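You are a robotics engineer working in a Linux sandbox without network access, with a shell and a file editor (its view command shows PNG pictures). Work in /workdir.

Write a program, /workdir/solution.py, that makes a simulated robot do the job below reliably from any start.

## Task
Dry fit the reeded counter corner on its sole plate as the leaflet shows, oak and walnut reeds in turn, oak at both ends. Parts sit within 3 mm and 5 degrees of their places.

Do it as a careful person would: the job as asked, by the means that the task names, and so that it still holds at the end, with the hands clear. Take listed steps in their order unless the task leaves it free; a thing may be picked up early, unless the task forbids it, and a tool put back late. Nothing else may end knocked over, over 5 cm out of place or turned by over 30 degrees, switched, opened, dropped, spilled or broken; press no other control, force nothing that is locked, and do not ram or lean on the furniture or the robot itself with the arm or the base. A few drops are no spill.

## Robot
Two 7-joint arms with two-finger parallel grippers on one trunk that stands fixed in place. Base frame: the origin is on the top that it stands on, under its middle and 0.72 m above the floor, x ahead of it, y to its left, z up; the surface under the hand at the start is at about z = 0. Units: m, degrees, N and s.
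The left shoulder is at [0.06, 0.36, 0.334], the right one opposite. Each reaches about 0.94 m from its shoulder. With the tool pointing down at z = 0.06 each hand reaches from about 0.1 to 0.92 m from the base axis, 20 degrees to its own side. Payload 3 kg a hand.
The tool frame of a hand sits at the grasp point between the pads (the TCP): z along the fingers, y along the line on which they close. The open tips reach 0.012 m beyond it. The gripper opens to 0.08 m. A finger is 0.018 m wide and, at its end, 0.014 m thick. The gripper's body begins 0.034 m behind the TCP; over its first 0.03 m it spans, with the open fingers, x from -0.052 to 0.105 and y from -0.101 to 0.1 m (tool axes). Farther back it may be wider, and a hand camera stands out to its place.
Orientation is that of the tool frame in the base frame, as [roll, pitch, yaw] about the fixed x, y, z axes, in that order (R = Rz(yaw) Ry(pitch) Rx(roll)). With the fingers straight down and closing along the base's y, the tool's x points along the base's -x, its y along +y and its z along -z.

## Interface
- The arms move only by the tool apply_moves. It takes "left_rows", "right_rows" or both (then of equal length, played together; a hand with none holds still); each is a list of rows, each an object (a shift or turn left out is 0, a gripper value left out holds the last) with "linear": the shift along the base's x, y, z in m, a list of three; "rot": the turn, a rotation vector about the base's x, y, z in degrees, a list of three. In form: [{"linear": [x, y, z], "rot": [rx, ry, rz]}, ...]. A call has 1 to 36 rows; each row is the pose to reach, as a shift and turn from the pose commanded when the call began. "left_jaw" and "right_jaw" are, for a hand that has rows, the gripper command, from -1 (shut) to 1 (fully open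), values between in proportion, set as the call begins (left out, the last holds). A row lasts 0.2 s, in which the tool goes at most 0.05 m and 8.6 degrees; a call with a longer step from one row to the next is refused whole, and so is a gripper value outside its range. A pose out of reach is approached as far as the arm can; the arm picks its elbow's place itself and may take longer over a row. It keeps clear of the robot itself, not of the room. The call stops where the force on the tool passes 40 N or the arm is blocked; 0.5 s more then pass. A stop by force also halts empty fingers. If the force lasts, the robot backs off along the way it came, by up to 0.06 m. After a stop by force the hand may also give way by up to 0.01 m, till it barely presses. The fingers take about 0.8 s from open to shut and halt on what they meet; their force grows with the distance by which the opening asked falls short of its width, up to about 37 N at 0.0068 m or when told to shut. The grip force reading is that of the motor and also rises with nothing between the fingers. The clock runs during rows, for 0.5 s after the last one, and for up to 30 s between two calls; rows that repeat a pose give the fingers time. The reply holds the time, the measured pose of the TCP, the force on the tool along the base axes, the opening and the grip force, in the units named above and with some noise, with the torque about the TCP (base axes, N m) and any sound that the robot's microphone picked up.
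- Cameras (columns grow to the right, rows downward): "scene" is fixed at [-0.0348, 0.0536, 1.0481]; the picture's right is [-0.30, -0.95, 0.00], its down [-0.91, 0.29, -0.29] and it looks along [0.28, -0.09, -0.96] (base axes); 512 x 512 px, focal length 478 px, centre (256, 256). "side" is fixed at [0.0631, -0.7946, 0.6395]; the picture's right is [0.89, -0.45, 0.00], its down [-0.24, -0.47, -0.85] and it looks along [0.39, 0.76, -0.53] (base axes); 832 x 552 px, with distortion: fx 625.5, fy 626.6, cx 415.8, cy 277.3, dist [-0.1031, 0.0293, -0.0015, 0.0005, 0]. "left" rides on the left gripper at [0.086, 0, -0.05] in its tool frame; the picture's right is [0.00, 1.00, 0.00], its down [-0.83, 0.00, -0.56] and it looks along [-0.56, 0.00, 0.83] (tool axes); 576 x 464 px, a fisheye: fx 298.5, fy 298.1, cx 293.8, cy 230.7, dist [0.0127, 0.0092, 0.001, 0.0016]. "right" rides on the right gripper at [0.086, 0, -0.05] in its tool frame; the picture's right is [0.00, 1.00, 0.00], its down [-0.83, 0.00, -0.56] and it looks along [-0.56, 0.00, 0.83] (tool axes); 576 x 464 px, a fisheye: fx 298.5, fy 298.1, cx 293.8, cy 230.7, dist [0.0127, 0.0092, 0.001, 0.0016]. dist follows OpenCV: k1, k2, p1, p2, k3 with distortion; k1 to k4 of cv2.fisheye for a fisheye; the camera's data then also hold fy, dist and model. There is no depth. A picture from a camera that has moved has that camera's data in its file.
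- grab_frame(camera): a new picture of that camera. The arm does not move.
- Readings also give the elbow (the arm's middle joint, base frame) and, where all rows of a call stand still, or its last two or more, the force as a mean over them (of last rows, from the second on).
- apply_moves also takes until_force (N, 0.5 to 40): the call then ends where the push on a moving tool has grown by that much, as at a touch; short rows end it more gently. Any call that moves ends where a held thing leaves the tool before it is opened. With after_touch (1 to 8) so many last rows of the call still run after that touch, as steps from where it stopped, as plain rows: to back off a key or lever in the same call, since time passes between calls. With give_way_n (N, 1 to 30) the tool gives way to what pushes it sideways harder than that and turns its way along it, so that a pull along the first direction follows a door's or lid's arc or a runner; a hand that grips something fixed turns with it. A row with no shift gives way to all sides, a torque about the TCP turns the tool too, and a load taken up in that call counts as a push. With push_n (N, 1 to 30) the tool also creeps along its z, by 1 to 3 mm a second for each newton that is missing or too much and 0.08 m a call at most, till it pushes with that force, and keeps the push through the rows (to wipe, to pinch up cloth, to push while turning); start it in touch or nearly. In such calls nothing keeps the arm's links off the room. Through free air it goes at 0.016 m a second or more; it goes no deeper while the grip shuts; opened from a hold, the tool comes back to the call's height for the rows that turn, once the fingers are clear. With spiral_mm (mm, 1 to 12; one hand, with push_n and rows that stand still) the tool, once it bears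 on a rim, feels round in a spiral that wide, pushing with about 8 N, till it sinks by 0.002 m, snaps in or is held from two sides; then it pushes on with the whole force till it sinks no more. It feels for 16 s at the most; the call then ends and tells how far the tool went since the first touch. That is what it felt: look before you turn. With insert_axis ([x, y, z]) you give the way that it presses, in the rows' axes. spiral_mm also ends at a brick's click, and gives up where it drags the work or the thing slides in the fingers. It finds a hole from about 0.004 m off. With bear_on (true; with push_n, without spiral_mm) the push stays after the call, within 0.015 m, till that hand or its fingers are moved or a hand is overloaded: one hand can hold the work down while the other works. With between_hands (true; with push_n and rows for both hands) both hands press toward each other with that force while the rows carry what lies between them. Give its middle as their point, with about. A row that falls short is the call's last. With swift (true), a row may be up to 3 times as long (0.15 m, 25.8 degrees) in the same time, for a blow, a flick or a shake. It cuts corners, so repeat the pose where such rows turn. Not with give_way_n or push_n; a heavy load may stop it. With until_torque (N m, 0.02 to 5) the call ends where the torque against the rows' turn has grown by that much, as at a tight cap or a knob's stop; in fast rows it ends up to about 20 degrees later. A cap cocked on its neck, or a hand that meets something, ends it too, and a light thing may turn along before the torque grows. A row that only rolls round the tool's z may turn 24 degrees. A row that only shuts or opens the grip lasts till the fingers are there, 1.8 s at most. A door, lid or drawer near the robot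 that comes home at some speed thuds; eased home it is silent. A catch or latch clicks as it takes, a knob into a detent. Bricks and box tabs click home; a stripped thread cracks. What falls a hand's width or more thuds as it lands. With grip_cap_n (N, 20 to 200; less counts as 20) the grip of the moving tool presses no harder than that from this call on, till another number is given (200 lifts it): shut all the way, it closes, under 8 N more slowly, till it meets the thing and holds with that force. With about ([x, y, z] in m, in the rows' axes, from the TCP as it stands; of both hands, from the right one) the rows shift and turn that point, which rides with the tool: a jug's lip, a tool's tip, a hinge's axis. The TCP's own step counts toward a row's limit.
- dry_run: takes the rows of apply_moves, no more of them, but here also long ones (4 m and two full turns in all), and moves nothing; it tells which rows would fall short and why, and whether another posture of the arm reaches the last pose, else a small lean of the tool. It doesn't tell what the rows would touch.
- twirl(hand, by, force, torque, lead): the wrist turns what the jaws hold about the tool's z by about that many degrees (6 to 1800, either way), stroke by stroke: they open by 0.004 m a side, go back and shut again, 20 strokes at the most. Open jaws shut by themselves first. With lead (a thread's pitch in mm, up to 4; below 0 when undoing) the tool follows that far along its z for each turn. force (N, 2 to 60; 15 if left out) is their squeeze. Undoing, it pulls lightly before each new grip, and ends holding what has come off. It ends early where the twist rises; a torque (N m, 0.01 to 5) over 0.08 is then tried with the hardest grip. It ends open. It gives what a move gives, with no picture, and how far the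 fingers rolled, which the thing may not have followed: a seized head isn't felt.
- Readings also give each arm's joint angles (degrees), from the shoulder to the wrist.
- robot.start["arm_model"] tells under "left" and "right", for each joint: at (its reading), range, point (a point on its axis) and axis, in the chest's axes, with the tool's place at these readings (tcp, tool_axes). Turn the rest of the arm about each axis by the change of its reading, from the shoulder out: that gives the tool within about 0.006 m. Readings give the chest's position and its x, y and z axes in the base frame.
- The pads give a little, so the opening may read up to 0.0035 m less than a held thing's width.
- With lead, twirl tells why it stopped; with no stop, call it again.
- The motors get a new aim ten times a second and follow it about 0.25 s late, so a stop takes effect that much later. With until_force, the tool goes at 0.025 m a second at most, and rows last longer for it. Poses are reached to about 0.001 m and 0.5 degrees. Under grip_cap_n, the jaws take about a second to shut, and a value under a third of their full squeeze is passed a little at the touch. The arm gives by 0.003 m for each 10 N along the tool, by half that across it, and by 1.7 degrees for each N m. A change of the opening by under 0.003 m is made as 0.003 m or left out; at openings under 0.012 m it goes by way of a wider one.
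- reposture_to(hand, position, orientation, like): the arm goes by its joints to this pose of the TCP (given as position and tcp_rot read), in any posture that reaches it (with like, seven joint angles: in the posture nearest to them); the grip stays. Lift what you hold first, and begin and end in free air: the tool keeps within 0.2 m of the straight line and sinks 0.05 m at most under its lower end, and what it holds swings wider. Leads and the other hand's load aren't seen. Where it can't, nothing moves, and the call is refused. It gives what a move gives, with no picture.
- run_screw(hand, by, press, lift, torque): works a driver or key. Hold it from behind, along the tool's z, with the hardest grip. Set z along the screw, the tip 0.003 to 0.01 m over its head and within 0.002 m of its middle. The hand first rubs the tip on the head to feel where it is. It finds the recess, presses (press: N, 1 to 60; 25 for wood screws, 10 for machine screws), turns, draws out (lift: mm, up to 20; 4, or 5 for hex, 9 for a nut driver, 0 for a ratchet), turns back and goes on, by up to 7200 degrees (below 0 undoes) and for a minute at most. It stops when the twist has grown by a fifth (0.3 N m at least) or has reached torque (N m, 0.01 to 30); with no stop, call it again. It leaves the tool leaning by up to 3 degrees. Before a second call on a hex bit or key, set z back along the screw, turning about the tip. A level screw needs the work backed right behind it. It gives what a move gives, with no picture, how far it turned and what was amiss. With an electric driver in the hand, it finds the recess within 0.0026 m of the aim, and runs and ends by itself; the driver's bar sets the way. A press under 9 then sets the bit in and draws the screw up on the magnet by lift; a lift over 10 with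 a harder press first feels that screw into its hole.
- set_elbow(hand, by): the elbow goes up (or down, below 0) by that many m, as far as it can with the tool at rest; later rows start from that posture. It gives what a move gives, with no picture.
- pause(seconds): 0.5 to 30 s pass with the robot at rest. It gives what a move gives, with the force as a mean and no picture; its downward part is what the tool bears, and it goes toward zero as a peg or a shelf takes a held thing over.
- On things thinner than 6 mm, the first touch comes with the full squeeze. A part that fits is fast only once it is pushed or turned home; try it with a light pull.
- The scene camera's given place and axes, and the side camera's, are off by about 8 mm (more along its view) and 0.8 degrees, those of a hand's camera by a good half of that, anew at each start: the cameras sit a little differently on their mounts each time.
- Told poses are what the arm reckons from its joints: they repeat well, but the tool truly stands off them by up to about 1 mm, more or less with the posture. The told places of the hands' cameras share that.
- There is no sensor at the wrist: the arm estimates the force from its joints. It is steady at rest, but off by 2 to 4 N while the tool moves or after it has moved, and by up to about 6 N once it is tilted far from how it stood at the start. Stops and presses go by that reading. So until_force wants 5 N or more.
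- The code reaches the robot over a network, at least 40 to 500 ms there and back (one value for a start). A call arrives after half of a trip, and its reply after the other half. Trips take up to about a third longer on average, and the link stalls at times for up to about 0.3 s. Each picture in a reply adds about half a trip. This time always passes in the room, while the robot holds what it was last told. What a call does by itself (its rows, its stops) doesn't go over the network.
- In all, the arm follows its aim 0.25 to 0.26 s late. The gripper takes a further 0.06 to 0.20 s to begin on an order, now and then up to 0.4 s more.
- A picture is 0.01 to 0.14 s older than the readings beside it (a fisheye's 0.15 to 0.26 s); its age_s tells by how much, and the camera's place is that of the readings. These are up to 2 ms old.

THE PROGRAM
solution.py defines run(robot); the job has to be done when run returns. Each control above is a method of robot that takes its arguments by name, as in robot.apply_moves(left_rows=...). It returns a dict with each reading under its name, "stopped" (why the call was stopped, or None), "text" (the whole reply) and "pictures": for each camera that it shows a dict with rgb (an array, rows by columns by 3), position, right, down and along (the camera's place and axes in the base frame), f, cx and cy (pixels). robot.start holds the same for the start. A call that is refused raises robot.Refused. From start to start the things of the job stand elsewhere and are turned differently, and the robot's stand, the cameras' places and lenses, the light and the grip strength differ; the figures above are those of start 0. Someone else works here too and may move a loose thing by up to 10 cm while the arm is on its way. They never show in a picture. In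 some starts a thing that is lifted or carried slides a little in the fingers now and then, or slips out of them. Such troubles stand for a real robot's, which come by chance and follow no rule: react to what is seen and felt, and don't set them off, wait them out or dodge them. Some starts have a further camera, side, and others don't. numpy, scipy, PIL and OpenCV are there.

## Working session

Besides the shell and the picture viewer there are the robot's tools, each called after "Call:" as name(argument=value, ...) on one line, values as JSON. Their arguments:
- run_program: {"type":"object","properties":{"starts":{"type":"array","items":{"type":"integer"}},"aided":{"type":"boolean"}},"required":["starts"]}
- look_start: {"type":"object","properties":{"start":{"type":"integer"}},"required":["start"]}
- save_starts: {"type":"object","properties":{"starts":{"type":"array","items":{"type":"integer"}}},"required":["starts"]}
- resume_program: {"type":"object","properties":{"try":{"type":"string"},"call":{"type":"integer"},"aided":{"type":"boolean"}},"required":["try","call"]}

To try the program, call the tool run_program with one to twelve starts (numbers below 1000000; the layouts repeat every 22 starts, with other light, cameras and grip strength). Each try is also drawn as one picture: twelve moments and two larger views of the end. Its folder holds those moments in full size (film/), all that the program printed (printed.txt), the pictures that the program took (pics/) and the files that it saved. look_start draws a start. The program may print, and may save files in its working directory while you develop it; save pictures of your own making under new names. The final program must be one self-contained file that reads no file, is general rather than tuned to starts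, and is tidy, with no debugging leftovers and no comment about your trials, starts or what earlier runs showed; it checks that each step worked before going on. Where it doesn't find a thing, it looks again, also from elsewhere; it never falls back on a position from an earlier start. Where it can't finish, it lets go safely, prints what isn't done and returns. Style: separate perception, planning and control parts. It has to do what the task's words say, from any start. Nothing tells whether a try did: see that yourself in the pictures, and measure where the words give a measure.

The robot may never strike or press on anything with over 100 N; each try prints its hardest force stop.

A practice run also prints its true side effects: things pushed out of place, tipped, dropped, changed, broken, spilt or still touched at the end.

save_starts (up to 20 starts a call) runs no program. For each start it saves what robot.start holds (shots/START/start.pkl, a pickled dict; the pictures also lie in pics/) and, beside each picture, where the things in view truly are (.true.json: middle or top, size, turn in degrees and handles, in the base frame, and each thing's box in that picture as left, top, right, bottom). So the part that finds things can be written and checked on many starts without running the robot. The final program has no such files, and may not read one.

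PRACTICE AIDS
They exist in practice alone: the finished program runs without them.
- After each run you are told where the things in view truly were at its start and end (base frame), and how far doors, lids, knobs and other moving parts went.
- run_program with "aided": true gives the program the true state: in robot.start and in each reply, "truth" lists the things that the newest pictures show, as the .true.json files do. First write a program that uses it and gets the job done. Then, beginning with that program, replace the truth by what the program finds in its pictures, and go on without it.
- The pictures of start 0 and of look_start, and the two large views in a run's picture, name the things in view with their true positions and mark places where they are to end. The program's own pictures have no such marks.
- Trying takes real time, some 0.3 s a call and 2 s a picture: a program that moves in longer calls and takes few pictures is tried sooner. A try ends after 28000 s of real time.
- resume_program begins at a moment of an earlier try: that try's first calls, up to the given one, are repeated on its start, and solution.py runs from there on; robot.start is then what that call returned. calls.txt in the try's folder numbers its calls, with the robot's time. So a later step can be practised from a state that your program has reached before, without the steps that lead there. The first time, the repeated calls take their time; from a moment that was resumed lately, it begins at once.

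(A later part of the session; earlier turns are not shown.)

```bash
cd /workdir; grep -v is_gone runs/011_start14/log.txt | cut -c1-170
```

```text
[3 2s] REFUSED reposture_to it found no way there; nothing moved
[5 4s] REFUSED reposture_to it found no way there; nothing moved
[65 258s] RECOUNT 101s lacking {}
[65 264s] PLAN 6s left stud [ 347.32 -296.67   51.  ] -> slot0 cost 0.0/0.0/0.0 lean 0 open 38
[69 289s]    _spot stud v18 [-0.61  0.06  0.   -0.   -0.   -0.61] sup 0.86 n 96
[72 294s]    _spot stud v19 [ 0.05  0.05  0.   -0.   -0.    0.68] sup 0.87 n 231
[74 297s]    move left F [ 1.  0. -1.] w 38.4 z 80.2 stop: None 
[80 319s]   load v20 [-0.21  0.06 -0.28  0.34  0.62  0.07] sup 0.91 n 151
[80 319s]   guide [-0.14 -0.31  0.53 -0.07  0.    0.02]
[82 325s]    move left F [-0.7  0.6  3.9] w 17.7 z 88.2 stop: None 
[86 332s]   seat v21 [ 0.27 -0.14  0.73  0.03 -0.08  0.13] sup 0.66 n 117
[86 332s] PLAN 0s left stud [ 486.75 -103.66   51.  ] -> slot1 cost 0.0/0.0/0.0 lean 0 open 38
[89 340s]    _spot stud v22 [-1.17 -0.28 -0.   -0.    0.    0.64] sup 0.96 n 95
[92 345s]    _spot stud v23 [ 0.6   0.33  0.   -0.    0.    0.1 ] sup 0.91 n 231
[94 349s]    move left F [ 0.5  1.6 -0.2] w 37.7 z 79.7 stop: None 
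[100 367s]   load v24 [ 0.59  0.11 -0.56  0.06  0.19 -0.09] sup 0.83 n 152
[100 367s]   guide [-0.17 -0.13  0.01 -0.    0.    0.  ]
[102 372s]    move left F [-0.5  0.2  2.8] w 17.7 z 87.8 stop: None 
[106 379s]   seat v25 [-0.06 -0.36  0.34  0.16  0.14  0.06] sup 0.93 n 113
[106 379s] PLAN 0s right stud [ 520.58 -358.63   51.  ] -> slot2 cost 0.0/0.0/0.9 lean 0 open 38
[108 381s] REFUSED reposture_to it found no way there; nothing moved
[113 390s]    _spot stud v26 [-0.46  0.46 -0.    0.    0.   -0.11] sup 0.92 n 96
[116 395s]    _spot stud v27 [ 0.11  0.33  0.   -0.    0.    0.3 ] sup 0.91 n 229
[118 399s]    move right F [ 0.   2.9 -1.4] w 37.7 z 79.5 stop: None 
[124 414s]   load v28 [ 0.11  0.49 -0.65  0.48  0.29  0.16] sup 0.86 n 153
[124 414s]   guide [-0.26  0.38 -0.25  0.02  0.   -0.  ]
[126 420s]    move right F [-1.6  2.6 -1.8] w 17.7 z 87.7 stop: stopped in row 9 (right hand): the force on the tool changed by as much as was asked; the commanded pose n
[130 426s]   seat v29 [ 0.36 -0.08  0.92  0.04 -0.38 -0.78] sup 0.81 n 111
[130 427s] PLAN 2s right stud [ 532.58 -223.05    9.  ] -> drag cost 0.0/0.0/0.0 lean 0 open 40
[133 434s]    _spot stud v30 [ 0.01  0.74 -0.   -0.   -0.    0.05] sup 0.95 n 148
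[136 438s]    _spot stud v31 [ 0.25 -0.02  0.    0.    0.   -0.01] sup 0.94 n 289
[138 441s]    move right F [ 0.4  2.4 -1.4] w 39.6 z 30.4 stop: stopped in row 6 (right hand): the force on the tool changed by as much as was asked; the commanded pose n
[139 444s]    move right F [3.1 0.5 7.3] w 39.6 z 30.1 stop: None 
[140 446s] MISHAP the right hand did not get where it was sent None
[141 450s] PLAN 3s right stud [ 463.   -217.63    9.  ] -> [200.   -30.69  51.  ] cost 2.0/0.0/0.0 lean 0 open 60
[144 457s]    _spot stud v32 [ 1.68 -0.12 -0.   -0.   -0.    0.09] sup 0.99 n 140
[147 463s]    _spot stud v33 [-0.37  0.11  0.   -0.    0.   -0.09] sup 0.96 n 287
[149 466s]    move right F [ 0.7  2.4 -0.7] w 59.7 z 14.4 stop: None 
[156 486s]   load v34 [-0.12  0.51  0.62 -0.26 -0.67  0.28] sup 0.86 n 127
[158 492s]    move right F [-1.7  2.4 -1.5] w 39.4 z 74.1 stop: stopped in row 6 (right hand): the force on the tool changed by as much as was asked; the commanded pose n
[162 498s]    _spot stud v35 [-0.02  0.27  0.   -0.   -0.   -0.32] sup 0.88 n 44
[162 498s] PLAN 0s left stud [199.98 -30.42  51.  ] -> slot3 cost 0.0/0.0/0.0 lean 0 open 38
[167 506s]    _spot stud v36 [ 0.01 -1.33  0.    0.   -0.    0.2 ] sup 0.94 n 96
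[170 510s]    _spot stud v37 [-0.36  0.05  0.    0.   -0.   -0.04] sup 0.90 n 232
[172 515s]    move left F [-0.4  0.  -0.8] w 37.7 z 79.7 stop: None 
[178 531s]   load v38 [ 0.28  0.07 -0.85 -0.12  0.22  0.13] sup 0.84 n 152
[178 531s]   guide [-0.21 -0.46  0.12  0.03  0.01 -0.06]
[180 537s]    move left F [-2.   2.4  3.7] w 17.7 z 87.7 stop: None 
[184 543s]   seat v39 [ 0.09 -0.55  0.35  0.45 -0.35  0.42] sup 0.81 n 108
[184 544s] PLAN 1s right top rib [269.43 146.17   9.  ] -> slot4 cost 0.2/0.0/2.1 lean 0 open 78
[186 547s] REFUSED reposture_to it found no way there; nothing moved
[188 549s] REFUSED reposture_to it found no way there; nothing moved
[194 558s]    _spot top rib v40 [ 0.06  0.36 -0.    0.    0.   -0.1 ] sup 1.00 n 550
[197 563s]    _spot top rib v41 [-0.3   0.01  0.    0.   -0.    0.01] sup 0.94 n 1054
[199 565s]    move right F [ 0.5  1.7 -0.7] w 78.5 z 15.2 stop: None 
[205 591s]   load v42 [ 0.51  0.56  9.43 -0.2  -6.   -0.21] sup 0.89 n 434
[205 591s]   guide [ 0.03  0.34  0.15  0.02 -0.   -0.03]
[207 606s]    move right F [-0.9  1.  -0.4] w 58.0 z 118.4 stop: stopped in row 8 (right hand): the force on the tool changed by as much as was asked; the commanded pose 
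[211 612s]   seat v43 [ 0.09  0.14  0.07  0.12 -0.08  0.02] sup 0.96 n 538
[211 612s] PLAN 0s right oak reed [457.86  29.77  58.5 ] -> slot5 cost 0.0/0.0/0.3 lean 0 open 41
[214 618s]    _spot oak reed v44 [ 0.21  0.83 -0.    0.    0.    3.03] sup 0.85 n 46
[217 623s]    _spot oak reed v45 [-0.4   0.18 -0.   -0.   -0.    3.59] sup 0.88 n 134
[218 625s] PLAN 0s right oak reed [457.67  30.78  58.5 ] -> slot5 cost 0.0/0.0/0.4 lean 0 open 41
[221 629s]    _spot oak reed v46 [ 0.56 -0.48  0.    0.    0.   -5.62] sup 0.86 n 46
[221 629s] PLAN 0s right oak reed [458.23  30.31  58.5 ] -> slot5 cost 0.0/0.0/0.3 lean 0 open 41
[224 633s]    _spot oak reed v47 [-0.09  0.13 -0.    0.   -0.    3.71] sup 0.78 n 45
[227 637s]    _spot oak reed v48 [-0.12  0.1  -0.   -0.   -0.   -4.73] sup 0.86 n 135
[229 640s]    move right F [ 1.1  0.5 -0.9] w 42.0 z 108.0 stop: None 
[235 660s]   load v49 [-2.06  0.48  0.1   0.18  0.64 -0.09] sup 0.93 n 98
[235 660s]   guide [ 0.55 -0.   -0.2  -0.03  0.07  0.1 ]
[237 671s]    move right F [-0.5  0.1 -0.6] w 21.1 z 124.8 stop: None 
[241 678s]   seat v50 [-0.05 -0.2  -0.    0.14 -0.03  0.01] sup 0.92 n 10
[241 678s] PLAN 1s left oak reed [451.05 137.44  58.5 ] -> slot6 cost 0.0/0.0/0.3 lean 0 open 41
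[243 681s] REFUSED reposture_to it found no way there; nothing moved
[248 690s]    _spot oak reed v51 [ 0.05  0.1  -0.   -0.   -0.   -3.29] sup 0.84 n 45
[251 695s]    _spot oak reed v52 [ 2.86  0.04  0.11 -0.09 -3.67  3.43] sup 0.92 n 127
[253 697s]    move left F [ 0.2  1.4 -2.1] w 41.7 z 108.6 stop: None 
[259 712s]   load v53 [-1.8   0.   -0.1   0.3   4.67 -0.08] sup 0.98 n 100
[259 712s]   guide [ 0.27 -0.72  0.37 -0.09 -0.02 -0.09]
[261 723s]    move left F [-0.5  1.6 -1.3] w 21.1 z 125.7 stop: None 
[265 729s]   seat v54 [ 0.26  0.06  3.9  -0.32  0.4   0.  ] sup 0.79 n 20
[265 730s] PLAN 0s left oak reed [508.43 114.06  58.5 ] -> slot7 cost 0.0/0.0/0.3 lean 0 open 41
[268 737s]    _spot oak reed v55 [ 0.04 -0.1  -0.    0.    0.   -6.05] sup 0.92 n 45
[268 737s] PLAN 0s left oak reed [508.47 113.95  58.5 ] -> slot7 cost 0.0/0.0/0.3 lean 0 open 41
[271 742s]    _spot oak reed v56 [ 0.24  0.08  0.   -0.   -0.   -4.33] sup 0.83 n 45
[274 748s]    _spot oak reed v57 [ 0.11 -0.23  0.   -0.   -0.    5.93] sup 0.90 n 134
[276 751s]    move left F [ 0.5 -0.2  0.5] w 42.0 z 109.4 stop: None 
[282 765s]   load v58 [-1.63  0.26  0.59  0.06  0.78 -0.  ] sup 0.95 n 98
[282 765s]   guide [ 0.23 -0.06  0.33 -0.05  0.02 -0.03]
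[284 780s]    move left F [-1.7 -1.1 -0.8] w 21.1 z 124.9 stop: None 
[288 790s]   seat v59 [-0.01  0.3   4.36 -0.49 -0.35  0.01] sup 0.80 n 20
[288 790s] PLAN 0s left oak reed [504.93 168.01  58.5 ] -> slot8 cost 0.0/0.0/0.3 lean 0 open 41
[291 798s]    _spot oak reed v60 [ 0.24 -0.14  0.    0.    0.    6.06] sup 0.94 n 45
[291 798s] PLAN 0s left oak reed [505.17 167.87  58.5 ] -> slot8 cost 0.0/0.0/0.3 lean 0 open 41
[294 804s]    _spot oak reed v61 [ 0.25  0.02 -0.   -0.   -0.   10.46] sup 0.94 n 45
[294 804s] PLAN 0s left oak reed [505.42 167.89  58.5 ] -> slot8 cost 0.0/0.0/0.3 lean 0 open 41
[297 809s]    _spot oak reed v62 [-0.28 -0.09  0.    0.    0.    2.55] sup 0.88 n 45
[300 815s]    _spot oak reed v63 [ 0.51  0.16  0.    0.   -0.   -4.45] sup 0.93 n 134
[302 819s]    move left F [-1.2  1.3 -0.9] w 42.0 z 108.8 stop: None 
[308 836s]   load v64 [-0.3   0.13 -0.44 -0.42  0.95  0.01] sup 0.91 n 98
[308 836s]   guide [-0.02  0.25  0.45  0.06  0.04 -0.14]
[310 849s]    move left F [ 0.2  0.7 -1.8] w 21.1 z 125.3 stop: None 
[314 858s]   seat v65 [ 0.33 -0.12  0.02 -0.66 -0.07  0.1 ] sup 0.86 n 26
[314 858s] PLAN 0s left oak reed [444.34 245.24  58.5 ] -> slot9 cost 0.0/0.0/0.3 lean 0 open 41
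[317 865s]    _spot oak reed v66 [ 0.28  0.2  -0.    0.   -0.   -2.76] sup 0.87 n 45
[320 871s]    _spot oak reed v67 [ 0.35 -0.14  0.   -0.   -0.    2.74] sup 0.92 n 134
[322 875s]    move left F [-0.8  0.9 -0.7] w 42.2 z 108.8 stop: None 
[328 895s]   load v68 [-1.22  0.12  0.14  0.41  1.09 -0.04] sup 0.89 n 98
[328 895s]   guide [-0.36  0.07  0.22  0.02  0.01 -0.33]
[330 911s]    move left F [-0.2  0.6  0. ] w 21.1 z 125.0 stop: None 
[334 918s]   seat v69 [-0.42  0.01  4.23  0.04 -0.82  0.01] sup 0.89 n 20
[334 919s] PLAN 0s left walnut reed [454.67  83.65  58.5 ] -> slot10 cost 0.0/0.0/0.3 lean 0 open 41
[337 924s]    _spot walnut reed v70 [-0.1  -0.06 -0.   -0.   -0.   -3.27] sup 0.98 n 45
[340 930s]    _spot walnut reed v71 [ 0.2   0.15 -0.   -0.   -0.   -0.04] sup 0.94 n 135
[342 933s]    move left F [ 0.6  1.1 -0.8] w 42.0 z 109.3 stop: None 
[348 953s]   load v72 [-0.26  0.15  0.29  0.5   0.66 -0.03] sup 0.96 n 98
[348 953s]   guide [ 0.23  0.07  0.54 -0.03  0.01 -0.31]
[350 973s]    move left F [-0.7  0.2  1. ] w 20.9 z 125.9 stop: None 
[354 981s]   seat v73 [ 0.21  0.21  3.78 -0.51  0.18  0.  ] sup 0.93 n 20
[354 982s] PLAN 0s left walnut reed [512.26  59.91  58.5 ] -> slot11 cost 0.0/0.0/0.3 lean 0 open 41
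[357 990s]    _spot walnut reed v74 [-0.11  0.18 -0.   -0.    0.   -3.34] sup 0.96 n 45
[360 998s]    _spot walnut reed v75 [ 0.41  0.1   0.   -0.   -0.   -1.96] sup 0.97 n 134
[361 1000s] PLAN 0s left walnut reed [512.57  60.19  58.5 ] -> slot11 cost 0.0/0.0/0.3 lean 0 open 41
[364 1006s]    _spot walnut reed v76 [-0.44 -0.02 -0.   -0.    0.   -2.93] sup 0.97 n 45
[367 1012s]    _spot walnut reed v77 [ 0.37 -0.06  0.   -0.   -0.    3.1 ] sup 0.97 n 134
[369 1016s]    move left F [0.  0.2 1.2] w 41.8 z 109.0 stop: None 
[372 1030s]     reposture_to stop: stopped (left hand): the held thing left the tool; the commanded pose is now the measured one
[372 1030s] MISHAP the walnut reed slipped out of the left hand [ 0.38 -0.06  0.2 ]
[373 1030s] REFUSED reposture_to it found no way there; nothing moved
[375 1032s] REFUSED reposture_to it found no way there; nothing moved
[377 1035s] REFUSED reposture_to it found no way there; nothing moved
[379 1037s] REFUSED reposture_to it found no way there; nothing moved
[379 1037s] MISHAP the left arm finds no way
[380 1037s] REFUSED reposture_to it found no way there; nothing moved
[395 1087s] RECOUNT 3s lacking {}
[395 1088s] PLAN 1s left walnut reed [448.   191.21  58.5 ] -> slot11 cost 0.0/0.0/0.3 lean 0 open 41
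[396 1091s] REFUSED reposture_to it found no way there; nothing moved
[398 1094s] REFUSED reposture_to it found no way there; nothing moved
[403 1106s]    _spot walnut reed v82 [-0.22  0.13  0.   -0.   -0.   -2.56] sup 0.95 n 45
[406 1111s]    _spot walnut reed v83 [ 0.34 -0.1   0.    0.   -0.   -0.31] sup 0.95 n 135
[408 1115s]    move left F [-1.3 -0.1 -1.3] w 42.2 z 108.8 stop: None 
[410 1121s]    move left F [ 0.2  0.6 -0.8] w 0.0 z 166.8 stop: stopped in row 4 (left hand): the held thing left the tool; the commanded pose is now the measured one 
[410 1121s] MISHAP the walnut reed slipped out of the left hand [0.45 0.19 0.12]
[422 1157s] RECOUNT 2s lacking {}
[422 1157s] PLAN 1s left walnut reed [447.49 191.05  58.5 ] -> slot11 cost 0.0/0.0/0.3 lean 0 open 41
[425 1168s]    _spot walnut reed v88 [-0.09 -0.04 -0.   -0.    0.   -3.06] sup 0.97 n 45
[428 1174s]    _spot walnut reed v89 [ 0.41  0.03  0.   -0.   -0.    0.77] sup 0.95 n 135
[430 1177s]    move left F [0.1 1.3 0.3] w 41.7 z 108.4 stop: None 
[436 1197s]   load v90 [-0.32  0.1  -0.37  0.13  0.37 -0.01] sup 1.00 n 98
[436 1197s]   guide [ 0.23  0.16  0.07 -0.05 -0.01 -0.28]
[438 1211s]    move left F [ 0.3  2.1 -2.2] w 21.1 z 125.6 stop: None 
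[442 1219s]   seat v91 [ 0.23  0.33  4.28 -0.38  0.49  0.01] sup 0.97 n 20
[442 1219s] PLAN 1s left walnut reed [502.06 221.69  58.5 ] -> slot12 cost 0.0/0.0/0.3 lean 0 open 41
[445 1225s]    _spot walnut reed v92 [-0.32 -0.02  0.    0.    0.   -2.71] sup 0.98 n 45
[448 1230s]    _spot walnut reed v93 [  0.71   0.23   0.     0.    -0.   -15.79] sup 0.94 n 135
[449 1233s] PLAN 0s left walnut reed [502.45 221.91  58.5 ] -> slot12 cost 0.0/0.0/0.3 lean 0 open 41
[452 1238s]    _spot walnut reed v94 [-0.54 -0.31 -0.    0.    0.   -2.99] sup 0.98 n 45
[455 1244s]    _spot walnut reed v95 [ 0.39 -0.13  0.   -0.    0.    2.27] sup 0.97 n 134
[457 1249s]    move left F [-0.1  1.8  0.7] w 42.0 z 108.2 stop: None 
[463 1274s]   load v96 [-1.75  0.12 -0.41  0.21  0.58  0.  ] sup 0.94 n 96
[463 1274s]   guide [ 0.28 -0.09  0.21  0.    0.01 -0.19]
[465 1296s]    move left F [-1.9 -1.9  1.8] w 21.1 z 124.9 stop: None 
[469 1305s]   seat v97 [ 0.05  0.24  4.08 -0.39  0.16  0.01] sup 0.98 n 20
[469 1312s] PLAN 7s left walnut reed [395.84   8.82  12.2 ] -> [200.    69.31  52.5 ] cost 7.7/0.0/1.1 lean 15 open 27
[472 1326s]    _spot walnut reed v98 [-0.54 -0.04  0.    0.   -0.    0.01] sup 1.00 n 117
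[475 1334s]    _spot walnut reed v99 [ 0.05  0.03 -0.    0.    0.   -0.03] sup 0.95 n 230
[477 1338s]    move left F [-2.8  0.2 -0.6] w 27.0 z 17.1 stop: None 
[486 1373s]   load v100 [-1.    0.08  1.39 -0.01 -0.04  0.01] sup 0.76 n 71
[488 1385s]    move left F [-2.   1.6 -0.4] w 20.7 z 65.6 stop: stopped in row 6 (left hand): the force on the tool changed by as much as was asked; the commanded pose no
[492 1394s]    _spot walnut reed v101 [ 0.23  0.24 -0.   -0.    0.   -7.37] sup 1.00 n 45
[492 1394s] PLAN 1s left walnut reed [200.23  69.55  52.5 ] -> slot13 cost 0.0/1.3/0.3 lean 0 open 41
[497 1411s]    _spot walnut reed v102 [-0.1  -0.34 -0.    0.   -0.    6.64] sup 0.95 n 60
[497 1412s] PLAN 1s left walnut reed [200.13  69.21  52.5 ] -> slot13 cost 0.0/1.0/0.3 lean 0 open 41
[500 1418s]    _spot walnut reed v103 [ 0.58  0.03  0.   -0.    0.   -9.49] sup 0.96 n 60
[500 1419s] PLAN 1s left walnut reed [200.71  69.24  52.5 ] -> slot13 cost 0.0/1.0/0.3 lean 0 open 41
[503 1426s]    _spot walnut reed v104 [-0.31  0.1   0.   -0.    0.   -2.46] sup 0.99 n 60
[506 1433s]    _spot walnut reed v105 [ 0.45  0.01  0.   -0.    0.    6.18] sup 0.97 n 174
[508 1439s]    move left F [ 0.8  2.4 -0.8] w 41.8 z 102.6 stop: None 
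[514 1460s]   load v106 [-0.52  0.12 -0.43  0.01  0.23  0.01] sup 0.99 n 98
[514 1460s]   guide [ 0.16  0.13  0.34  0.08  0.03 -0.06]
[516 1477s]    move left F [-1.2  0.1 -0.6] w 21.1 z 125.1 stop: None 
[520 1485s]   seat v107 [-0.22 -0.55 -0.02  0.25  0.01  0.01] sup 0.91 n 28
[520 1485s] PLAN 1s left dowel [ 381.25 -240.82   14.  ] -> slot14 cost 1.9/0.0/0.1 lean 14 open 32
[523 1495s]    _spot dowel v108 [-0.49 -0.22 -0.    0.    0.    0.29] sup 1.00 n 33
[526 1501s]    _spot dowel v109 [-0.37  0.08  0.   -0.    0.    0.85] sup 0.94 n 105
[528 1505s]    move left F [ 0.7  2.6 -0.9] w 31.1 z 28.5 stop: None 
[534 1530s]   load v110 [ 0.61  0.17 -0.81 -0.13  0.71  0.04] sup 0.92 n 43
[534 1530s]   guide [-0.18  0.31  0.29 -0.02 -0.04 -0.3 ]
[536 1538s]    move left F [-1.3  1.   0.8] w 10.9 z 127.9 stop: None 
[540 1546s]   seat v111 [ 0.18  0.26  3.15  0.01 -0.01 -0.02] sup 0.96 n 42
[540 1547s] PLAN 1s left dowel [ 212.21 -364.65   14.  ] -> slot15 cost 1.9/0.0/0.1 lean 15 open 32
[544 1556s]    _spot dowel v112 [-0.3  -0.31 -0.    0.   -0.    0.16] sup 0.98 n 33
[547 1562s]    _spot dowel v113 [ 0.62 -0.11 -0.   -0.    0.   -4.87] sup 0.97 n 107
[549 1565s]    move left F [0.4 0.9 0.5] w 32.0 z 28.6 stop: None 
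[556 1591s]   load v114 [-0.35 -0.01 -0.07  0.01  0.73 -0.01] sup 1.00 n 43
[556 1591s]   guide [ 0.05 -0.14  0.38  0.1  -0.08 -0.09]
[558 1599s]    move left F [-0.4  1.2  2.5] w 11.1 z 128.4 stop: None 
[562 1607s]   seat v115 [-0.19 -0.31  2.94 -0.09 -0.    0.01] sup 0.98 n 41
[562 1607s] PLAN 0s left dowel [499.75 -47.57  14.  ] -> slot16 cost 0.0/0.0/0.0 lean 0 open 32
[565 1615s]    _spot dowel v116 [-0.32 -0.57 -0.   -0.    0.   -0.45] sup 1.00 n 28
[568 1621s]    _spot dowel v117 [ 0.23 -0.03  0.    0.    0.   -1.54] sup 1.00 n 91
[570 1624s]    move left F [ 0.7  2.1 -1.2] w 32.0 z 28.6 stop: None 
[576 1640s]   load v118 [ 0.55  0.15 -0.31 -0.15  1.68  0.01] sup 0.96 n 38
[576 1640s]   guide [ 0.48 -0.13  0.26 -0.07 -0.01 -0.18]
[578 1649s]    move left F [-1.7  1.6  4.5] w 11.1 z 128.2 stop: None 
[580 1655s] MISHAP the left hand did not get where it was sent None
[581 1662s] PLAN 5s right cap [ 219.91 -517.24   11.  ] -> drag cost 0.0/2.4/0.0 lean 29 open 0
[583 1671s] REFUSED reposture_to it found no way there; nothing moved
[585 1673s] REFUSED reposture_to it found no way there; nothing moved
[591 1689s]    _spot cap v119 [ 0.36 -0.08  0.    0.    0.   -0.18] sup 0.98 n 218
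[594 1696s]    _spot cap v120 [ 0.16  0.03 -0.   -0.   -0.   -0.  ] sup 0.95 n 424
[596 1700s]    move right F [ 2.9  1.9 -0.7] w 0.0 z 37.2 stop: stopped in row 6 (right hand): the force on the tool changed by as much as was asked; the commanded pose n
[597 1703s]    move right F [0.7 1.8 0. ] w 0.2 z 37.2 stop: stopped in row 3 (right hand): the force on the tool passed its limit at 40 N (the readings are from after th
[600 1709s]    _spot cap v121 [0.97 4.07 0.   0.   0.   1.87] sup 0.00 n 148
[600 1709s] MISHAP the cap is not where it was [ 0.26 -0.62  0.01]
[612 1740s] RECOUNT 1s lacking {}
[612 1741s] PLAN 1s right cap [ 221.28 -519.64   11.  ] -> slot17 cost 4.0/0.9/0.0 lean 29 open 78
[615 1751s]    _spot cap v126 [ 0.42  0.32  0.    0.    0.   -0.03] sup 0.97 n 161
[618 1758s]    _spot cap v127 [-0.4   0.24 -0.    0.    0.    0.22] sup 0.95 n 326
[620 1762s]    move right F [-1.   0.7  0.2] w 78.4 z 18.5 stop: None 
[626 1790s]   load v128 [ 0.2   0.68  1.73 -0.1   0.15  0.04] sup 0.92 n 107
[626 1791s]   guide [-0.02  0.12 -0.05  0.06 -0.02  0.01]
[628 1806s]    move right F [-1.1  1.  -2.6] w 58.3 z 130.7 stop: None 
[632 1817s]   seat v129 [ 0.13  0.1  -0.93  0.14 -0.52 -0.39] sup 0.97 n 169
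[633 1818s] REFUSED reposture_to it found no way there; nothing moved
[635 1822s] REFUSED reposture_to it found no way there; nothing moved
[637 1825s] END open 0
```

View /workdir/runs/011_start14/film.png

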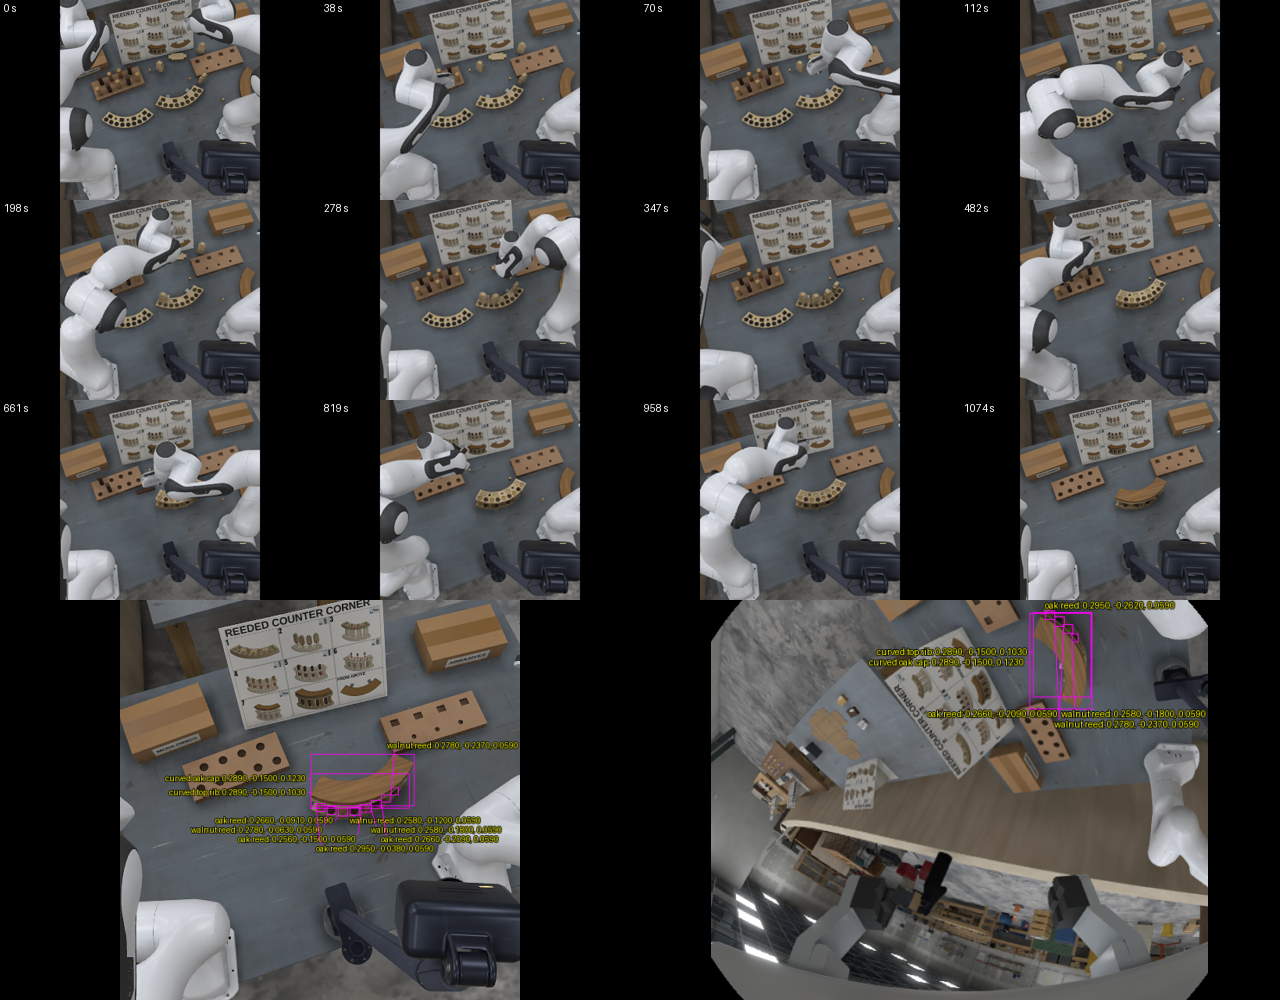

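```bash
cd /workdir; grep -v "is_gone\|_spot\| move .*None" runs/011_start1/log.txt | cut -c1-150 | tail -120
```

```text
[410 1240s] PLAN 2s left oak reed [439.9  472.68  58.5 ] -> [400.   180.38  52.5 ] cost 0.0/0.0/0.0 lean 0 open 41
[413 1250s] PLAN 2s left oak reed [440.33 472.23  58.5 ] -> [400.   180.38  52.5 ] cost 0.0/0.0/0.0 lean 0 open 41
[416 1261s] PLAN 2s left oak reed [440.   472.75  58.5 ] -> [400.   180.38  52.5 ] cost 0.0/0.0/0.0 lean 0 open 41
[419 1272s] PLAN 2s left oak reed [440.35 472.69  58.5 ] -> [400.   180.38  52.5 ] cost 0.0/0.0/0.0 lean 0 open 41
[422 1283s] PLAN 2s left oak reed [439.86 473.01  58.5 ] -> [400.   180.38  52.5 ] cost 0.0/0.0/0.0 lean 0 open 41
[429 1303s] PLAN 2s left oak reed [442.58 474.47  58.5 ] -> [400.   180.38  52.5 ] cost 0.0/0.0/0.0 lean 0 open 41
[436 1323s] PLAN 2s left oak reed [440.34 472.97  58.5 ] -> [400.   180.38  52.5 ] cost 0.0/0.0/0.0 lean 0 open 41
[443 1344s] PLAN 2s left oak reed [442.55 474.1   58.84] -> [400.   180.38  52.5 ] cost 0.0/0.0/0.0 lean 3 open 41
[446 1355s] PLAN 2s left oak reed [442.77 473.8   58.84] -> [400.   180.38  52.5 ] cost 0.0/0.0/0.0 lean 3 open 41
[449 1364s] PLAN 2s left oak reed [442.65 474.01  58.84] -> [400.   180.38  52.5 ] cost 0.0/0.0/0.0 lean 3 open 41
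[456 1384s] PLAN 2s left oak reed [441.65 474.86  58.84] -> [400.   180.38  52.5 ] cost 0.0/0.0/0.0 lean 3 open 41
[459 1394s] PLAN 2s left oak reed [442.1  474.78  58.84] -> [400.   180.38  52.5 ] cost 0.0/0.0/0.0 lean 3 open 41
[462 1405s] PLAN 2s left oak reed [441.84 474.72  58.84] -> [400.   180.38  52.5 ] cost 0.0/0.0/0.0 lean 3 open 41
[465 1417s] PLAN 3s left oak reed [441.49 474.93  58.84] -> [400.   180.38  52.5 ] cost 0.0/0.0/0.0 lean 3 open 41
[468 1428s] PLAN 2s left oak reed [441.26 475.37  58.84] -> [400.   180.38  52.5 ] cost 0.0/0.0/0.0 lean 3 open 41
[471 1441s] PLAN 2s left oak reed [440.86 475.34  58.84] -> [400.   180.38  52.5 ] cost 0.0/0.0/0.0 lean 3 open 41
[474 1457s] PLAN 2s left oak reed [440.75 476.4   58.84] -> [400.   180.38  52.5 ] cost 0.0/0.0/0.0 lean 3 open 41
[477 1467s] PLAN 2s left oak reed [442.28 476.32  58.84] -> [400.   180.38  52.5 ] cost 0.0/0.0/0.0 lean 3 open 41
[480 1477s] PLAN 2s left oak reed [442.81 476.56  58.84] -> [400.   180.38  52.5 ] cost 0.0/0.0/0.0 lean 3 open 41
[483 1489s] PLAN 2s left oak reed [442.79 475.73  58.84] -> [400.   180.38  52.5 ] cost 0.0/0.1/0.0 lean 3 open 41
[486 1502s] PLAN 2s left oak reed [441.93 475.13  58.84] -> [400.   180.38  52.5 ] cost 0.0/0.0/0.0 lean 3 open 41
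[493 1521s] PLAN 2s left oak reed [440.96 475.27  58.84] -> [400.   180.38  52.5 ] cost 0.0/0.0/0.0 lean 3 open 41
[496 1532s] PLAN 3s left oak reed [441.04 475.39  58.84] -> [400.   180.38  52.5 ] cost 0.0/0.0/0.0 lean 3 open 41
[499 1547s] PLAN 3s left oak reed [440.81 476.52  58.84] -> [400.   180.38  52.5 ] cost 0.0/0.0/0.0 lean 3 open 41
[502 1561s] PLAN 3s left oak reed [440.89 475.31  58.84] -> [400.   180.38  52.5 ] cost 0.0/0.2/0.0 lean 3 open 41
[505 1575s] PLAN 3s left oak reed [441.63 476.11  58.84] -> [400.   180.38  52.5 ] cost 0.0/0.0/0.0 lean 3 open 41
[508 1585s] PLAN 3s left oak reed [442.39 476.58  58.84] -> [400.   180.38  52.5 ] cost 0.0/0.2/0.1 lean 3 open 41
[511 1603s] PLAN 2s left oak reed [441.18 475.25  58.84] -> [400.   180.38  52.5 ] cost 0.0/0.0/0.0 lean 3 open 41
[514 1613s] PLAN 3s left oak reed [441.1  475.08  58.84] -> [400.   180.38  52.5 ] cost 0.0/0.1/0.0 lean 3 open 41
[517 1628s] PLAN 2s left oak reed [441.63 476.51  58.84] -> [400.   180.38  52.5 ] cost 0.0/0.1/0.0 lean 3 open 41
[520 1643s] PLAN 2s left oak reed [441.05 475.36  58.84] -> [400.   180.38  52.5 ] cost 0.0/0.0/0.0 lean 3 open 41
[523 1657s] PLAN 2s left oak reed [441.29 476.44  58.84] -> [400.   180.38  52.5 ] cost 0.0/0.0/0.0 lean 3 open 41
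[526 1670s] PLAN 2s left oak reed [441.43 474.93  58.84] -> [400.   180.38  52.5 ] cost 0.0/0.0/0.0 lean 3 open 41
[529 1683s] PLAN 2s left oak reed [440.71 475.04  58.84] -> [400.   180.38  52.5 ] cost 0.0/0.1/0.0 lean 3 open 41
[532 1699s] PLAN 2s left oak reed [442.25 475.81  58.84] -> [400.   180.38  52.5 ] cost 0.0/0.1/0.0 lean 3 open 41
[535 1712s] PLAN 2s left oak reed [441.61 474.93  58.84] -> [400.   180.38  52.5 ] cost 0.0/0.0/0.0 lean 3 open 41
[538 1722s] PLAN 2s left oak reed [441.34 475.09  58.84] -> [400.   180.38  52.5 ] cost 0.0/0.0/0.0 lean 3 open 41
[541 1730s] PLAN 2s left oak reed [441.03 475.24  58.84] -> [400.   180.38  52.5 ] cost 0.0/0.0/0.0 lean 3 open 41
[544 1745s] PLAN 2s left oak reed [441.42 476.63  58.84] -> [400.   180.38  52.5 ] cost 0.0/0.0/0.0 lean 3 open 41
[547 1759s] PLAN 2s left oak reed [441.2  475.46  58.84] -> [400.   180.38  52.5 ] cost 0.0/0.0/0.0 lean 3 open 41
[550 1775s] PLAN 2s left oak reed [441.06 476.24  58.84] -> [400.   180.38  52.5 ] cost 0.0/0.0/0.0 lean 3 open 41
[553 1785s] PLAN 2s left oak reed [442.87 475.91  58.84] -> [400.   180.38  52.5 ] cost 0.0/0.1/0.0 lean 3 open 41
[556 1800s] PLAN 2s left oak reed [441.93 475.03  58.84] -> [400.   180.38  52.5 ] cost 0.0/0.0/0.0 lean 3 open 41
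[559 1809s] PLAN 2s left oak reed [441.53 474.76  58.84] -> [400.   180.38  52.5 ] cost 0.0/0.0/0.0 lean 3 open 41
[562 1820s] PLAN 2s left oak reed [440.83 475.4   58.84] -> [400.   180.38  52.5 ] cost 0.0/0.1/0.0 lean 3 open 41
[565 1837s] PLAN 2s left oak reed [442.12 476.25  58.84] -> [400.   180.38  52.5 ] cost 0.0/0.1/0.0 lean 3 open 41
[568 1851s] PLAN 2s left oak reed [441.35 474.75  58.84] -> [400.   180.38  52.5 ] cost 0.0/0.0/0.0 lean 3 open 41
[571 1861s] PLAN 2s left oak reed [441.24 475.12  58.84] -> [400.   180.38  52.5 ] cost 0.0/0.0/0.0 lean 3 open 41
[574 1872s] PLAN 2s left oak reed [441.12 475.51  58.84] -> [400.   180.38  52.5 ] cost 0.0/0.1/0.0 lean 3 open 41
[577 1887s] PLAN 2s left oak reed [442.41 476.08  58.84] -> [400.   180.38  52.5 ] cost 0.0/0.1/0.0 lean 3 open 41
[580 1903s] PLAN 2s left oak reed [441.83 475.04  58.84] -> [400.   180.38  52.5 ] cost 0.0/0.0/0.0 lean 3 open 41
[583 1911s] PLAN 2s left oak reed [441.45 475.17  58.84] -> [400.   180.38  52.5 ] cost 0.0/0.0/0.0 lean 3 open 41
[586 1921s] PLAN 2s left oak reed [441.35 475.18  58.84] -> [400.   180.38  52.5 ] cost 0.0/0.0/0.0 lean 3 open 41
[589 1931s] PLAN 2s left oak reed [440.72 475.09  58.84] -> [400.   180.38  52.5 ] cost 0.0/0.1/0.0 lean 3 open 41
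[592 1947s] PLAN 2s left oak reed [441.5  476.48  58.84] -> [400.   180.38  52.5 ] cost 0.0/0.1/0.0 lean 3 open 41
[595 1961s] PLAN 2s left oak reed [441.45 475.26  58.84] -> [400.   180.38  52.5 ] cost 0.0/0.0/0.0 lean 3 open 41
[598 1973s] PLAN 3s left oak reed [440.43 474.66  58.84] -> [400.   180.38  52.5 ] cost 0.0/0.0/0.0 lean 3 open 41
[601 1989s] PLAN 2s left oak reed [440.87 476.41  58.84] -> [400.   180.38  52.5 ] cost 0.0/0.0/0.0 lean 3 open 41
[604 2000s] PLAN 2s left oak reed [443.22 475.83  58.84] -> [400.   180.38  52.5 ] cost 0.0/0.2/0.0 lean 3 open 41
[607 2017s] PLAN 2s left oak reed [442.18 474.8   58.84] -> [400.   180.38  52.5 ] cost 0.0/0.0/0.0 lean 3 open 41
[610 2027s] PLAN 2s left oak reed [441.73 475.35  58.84] -> [400.   180.38  52.5 ] cost 0.0/0.0/0.0 lean 3 open 41
[613 2037s] PLAN 2s left oak reed [441.11 474.9   58.84] -> [400.   180.38  52.5 ] cost 0.0/0.0/0.0 lean 3 open 41
[616 2048s] PLAN 2s left oak reed [440.77 474.86  58.84] -> [400.   180.38  52.5 ] cost 0.0/0.0/0.0 lean 3 open 41
[619 2064s] PLAN 2s left oak reed [441.19 476.16  58.84] -> [400.   180.38  52.5 ] cost 0.0/0.0/0.0 lean 3 open 41
[622 2081s] PLAN 3s left oak reed [440.89 474.83  58.84] -> [400.   180.38  52.5 ] cost 0.0/0.0/0.0 lean 3 open 41
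[625 2096s] PLAN 2s left oak reed [441.02 476.61  58.84] -> [400.   180.38  52.5 ] cost 0.0/0.0/0.0 lean 3 open 41
[628 2111s] PLAN 3s left oak reed [441.17 475.32  58.84] -> [400.   180.38  52.5 ] cost 0.0/0.0/0.0 lean 3 open 41
[631 2122s] PLAN 3s left oak reed [440.51 475.14  58.84] -> [400.   180.38  52.5 ] cost 0.0/0.1/0.0 lean 3 open 41
[634 2140s] PLAN 3s left oak reed [441.79 476.17  58.84] -> [400.   180.38  52.5 ] cost 0.0/0.1/0.0 lean 3 open 41
[641 2164s] PLAN 2s left oak reed [440.72 475.14  58.84] -> [400.   180.38  52.5 ] cost 0.0/0.1/0.0 lean 3 open 41
[644 2179s] PLAN 2s left oak reed [441.41 476.54  58.84] -> [400.   180.38  52.5 ] cost 0.0/0.2/0.0 lean 3 open 41
[647 2194s] PLAN 2s left oak reed [440.99 475.09  58.84] -> [400.   180.38  52.5 ] cost 0.0/0.0/0.0 lean 3 open 41
[650 2208s] PLAN 2s left oak reed [441.   476.86  58.84] -> [400.   180.38  52.5 ] cost 0.0/0.0/0.0 lean 3 open 41
[653 2219s] PLAN 2s left oak reed [441.74 476.26  58.84] -> [400.   180.38  52.5 ] cost 0.0/0.2/0.0 lean 3 open 41
[656 2234s] PLAN 1s left oak reed [441.26 475.23  58.84] -> [400.   180.38  52.5 ] cost 0.0/0.0/0.0 lean 3 open 41
[659 2243s] PLAN 2s left oak reed [440.83 474.97  58.84] -> [400.   180.38  52.5 ] cost 0.0/0.2/0.0 lean 3 open 41
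[662 2257s] PLAN 2s left oak reed [441.67 476.52  58.84] -> [400.   180.38  52.5 ] cost 0.0/0.0/0.0 lean 3 open 41
[665 2267s] PLAN 2s left oak reed [442.17 476.48  58.84] -> [400.   180.38  52.5 ] cost 0.0/0.2/0.1 lean 3 open 41
[668 2286s] PLAN 3s left oak reed [441.29 475.04  58.84] -> [400.   180.38  52.5 ] cost 0.0/0.0/0.0 lean 3 open 41
[671 2296s] PLAN 2s left oak reed [440.68 475.26  58.84] -> [400.   180.38  52.5 ] cost 0.0/0.0/0.0 lean 3 open 41
[678 2318s] PLAN 2s left oak reed [440.27 472.19  58.5 ] -> [400.   180.38  52.5 ] cost 0.0/0.0/0.0 lean 0 open 41
[681 2331s] PLAN 3s left oak reed [441.06 472.44  58.5 ] -> [400.   180.38  52.5 ] cost 0.0/0.0/0.0 lean 0 open 41
[688 2348s] PLAN 2s left oak reed [439.98 475.    59.57] -> [400.   180.38  52.5 ] cost 0.0/0.0/0.0 lean 4 open 41
[691 2358s] PLAN 2s left oak reed [440.24 474.68  59.57] -> [400.   180.38  52.5 ] cost 0.0/0.0/0.0 lean 4 open 41
[694 2367s] PLAN 2s left oak reed [440.51 475.15  59.57] -> [400.   180.38  52.5 ] cost 0.0/0.0/0.0 lean 4 open 41
[701 2385s] PLAN 2s left oak reed [441.   474.93  59.57] -> [400.   180.38  52.5 ] cost 0.0/0.0/0.0 lean 4 open 41
[704 2395s] PLAN 2s left oak reed [441.22 475.4   59.57] -> [400.   180.38  52.5 ] cost 0.0/0.0/0.0 lean 4 open 41
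[707 2407s] PLAN 2s left oak reed [441.39 474.85  59.57] -> [400.   180.38  52.5 ] cost 0.0/0.0/0.0 lean 4 open 41
[710 2417s] PLAN 2s left oak reed [441.63 475.02  59.57] -> [400.   180.38  52.5 ] cost 0.0/0.0/0.0 lean 4 open 41
[713 2428s] PLAN 2s left oak reed [441.77 474.52  59.57] -> [400.   180.38  52.5 ] cost 0.0/0.0/0.0 lean 4 open 41
[716 2438s] PLAN 2s left oak reed [441.92 474.47  59.57] -> [400.   180.38  52.5 ] cost 0.0/0.0/0.0 lean 4 open 41
[719 2448s] PLAN 2s left oak reed [442.33 474.35  59.57] -> [400.   180.38  52.5 ] cost 0.0/0.0/0.0 lean 4 open 41
[733 2485s]   load v195 [-1.34  0.09  0.72 -0.52  2.53  0.03] sup 0.83 n 102
[735 2492s]    move left F [ 0.9 -0.2  0.8] w 21.1 z 103.6 stop: stopped in row 5 (left hand): the force on the tool changed by as much as was asked; 
[739 2500s] PLAN 0s right oak reed [399.42 179.97  52.5 ] -> slot6 cost 0.0/0.0/0.3 lean 0 open 41
[740 2501s] REFUSED reposture_to it found no way there; nothing moved
[744 2513s] REFUSED reposture_to it found no way there; nothing moved
[746 2515s] REFUSED reposture_to it found no way there; nothing moved
[748 2518s] REFUSED reposture_to it found no way there; nothing moved
[750 2520s] REFUSED reposture_to it found no way there; nothing moved
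[750 2520s] MISHAP the right arm finds no way
[750 2520s] PLAN 0s right oak reed [399.42 179.97  52.5 ] -> slot6 cost 0.0/0.0/0.3 lean 0 open 41
[751 2520s] REFUSED reposture_to it found no way there; nothing moved
[753 2522s] REFUSED reposture_to it found no way there; nothing moved
[755 2524s] REFUSED reposture_to it found no way there; nothing moved
[757 2526s] REFUSED reposture_to it found no way there; nothing moved
[757 2526s] MISHAP the right arm finds no way
[757 2526s] PLAN 0s right oak reed [399.42 179.97  52.5 ] -> slot6 cost 0.0/0.0/0.3 lean 0 open 41
[758 2527s] REFUSED reposture_to it found no way there; nothing moved
[760 2529s] REFUSED reposture_to it found no way there; nothing moved
[762 2531s] REFUSED reposture_to it found no way there; nothing moved
[764 2532s] REFUSED reposture_to it found no way there; nothing moved
[764 2532s] MISHAP the right arm finds no way
[764 2533s] PLAN 0s right oak reed [399.42 179.97  52.5 ] -> slot6 cost 0.0/0.0/0.3 lean 0 open 41
[765 2533s] REFUSED reposture_to it found no way there; nothing moved
[767 2535s] REFUSED reposture_to it found no way there; nothing moved
[769 2537s] REFUSED reposture_to it found no way there; nothing moved
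[771 2539s] REFUSED reposture_to it found no way there; nothing moved
[771 2539s] MISHAP the right arm finds no way
[772 2543s] END open 10
```

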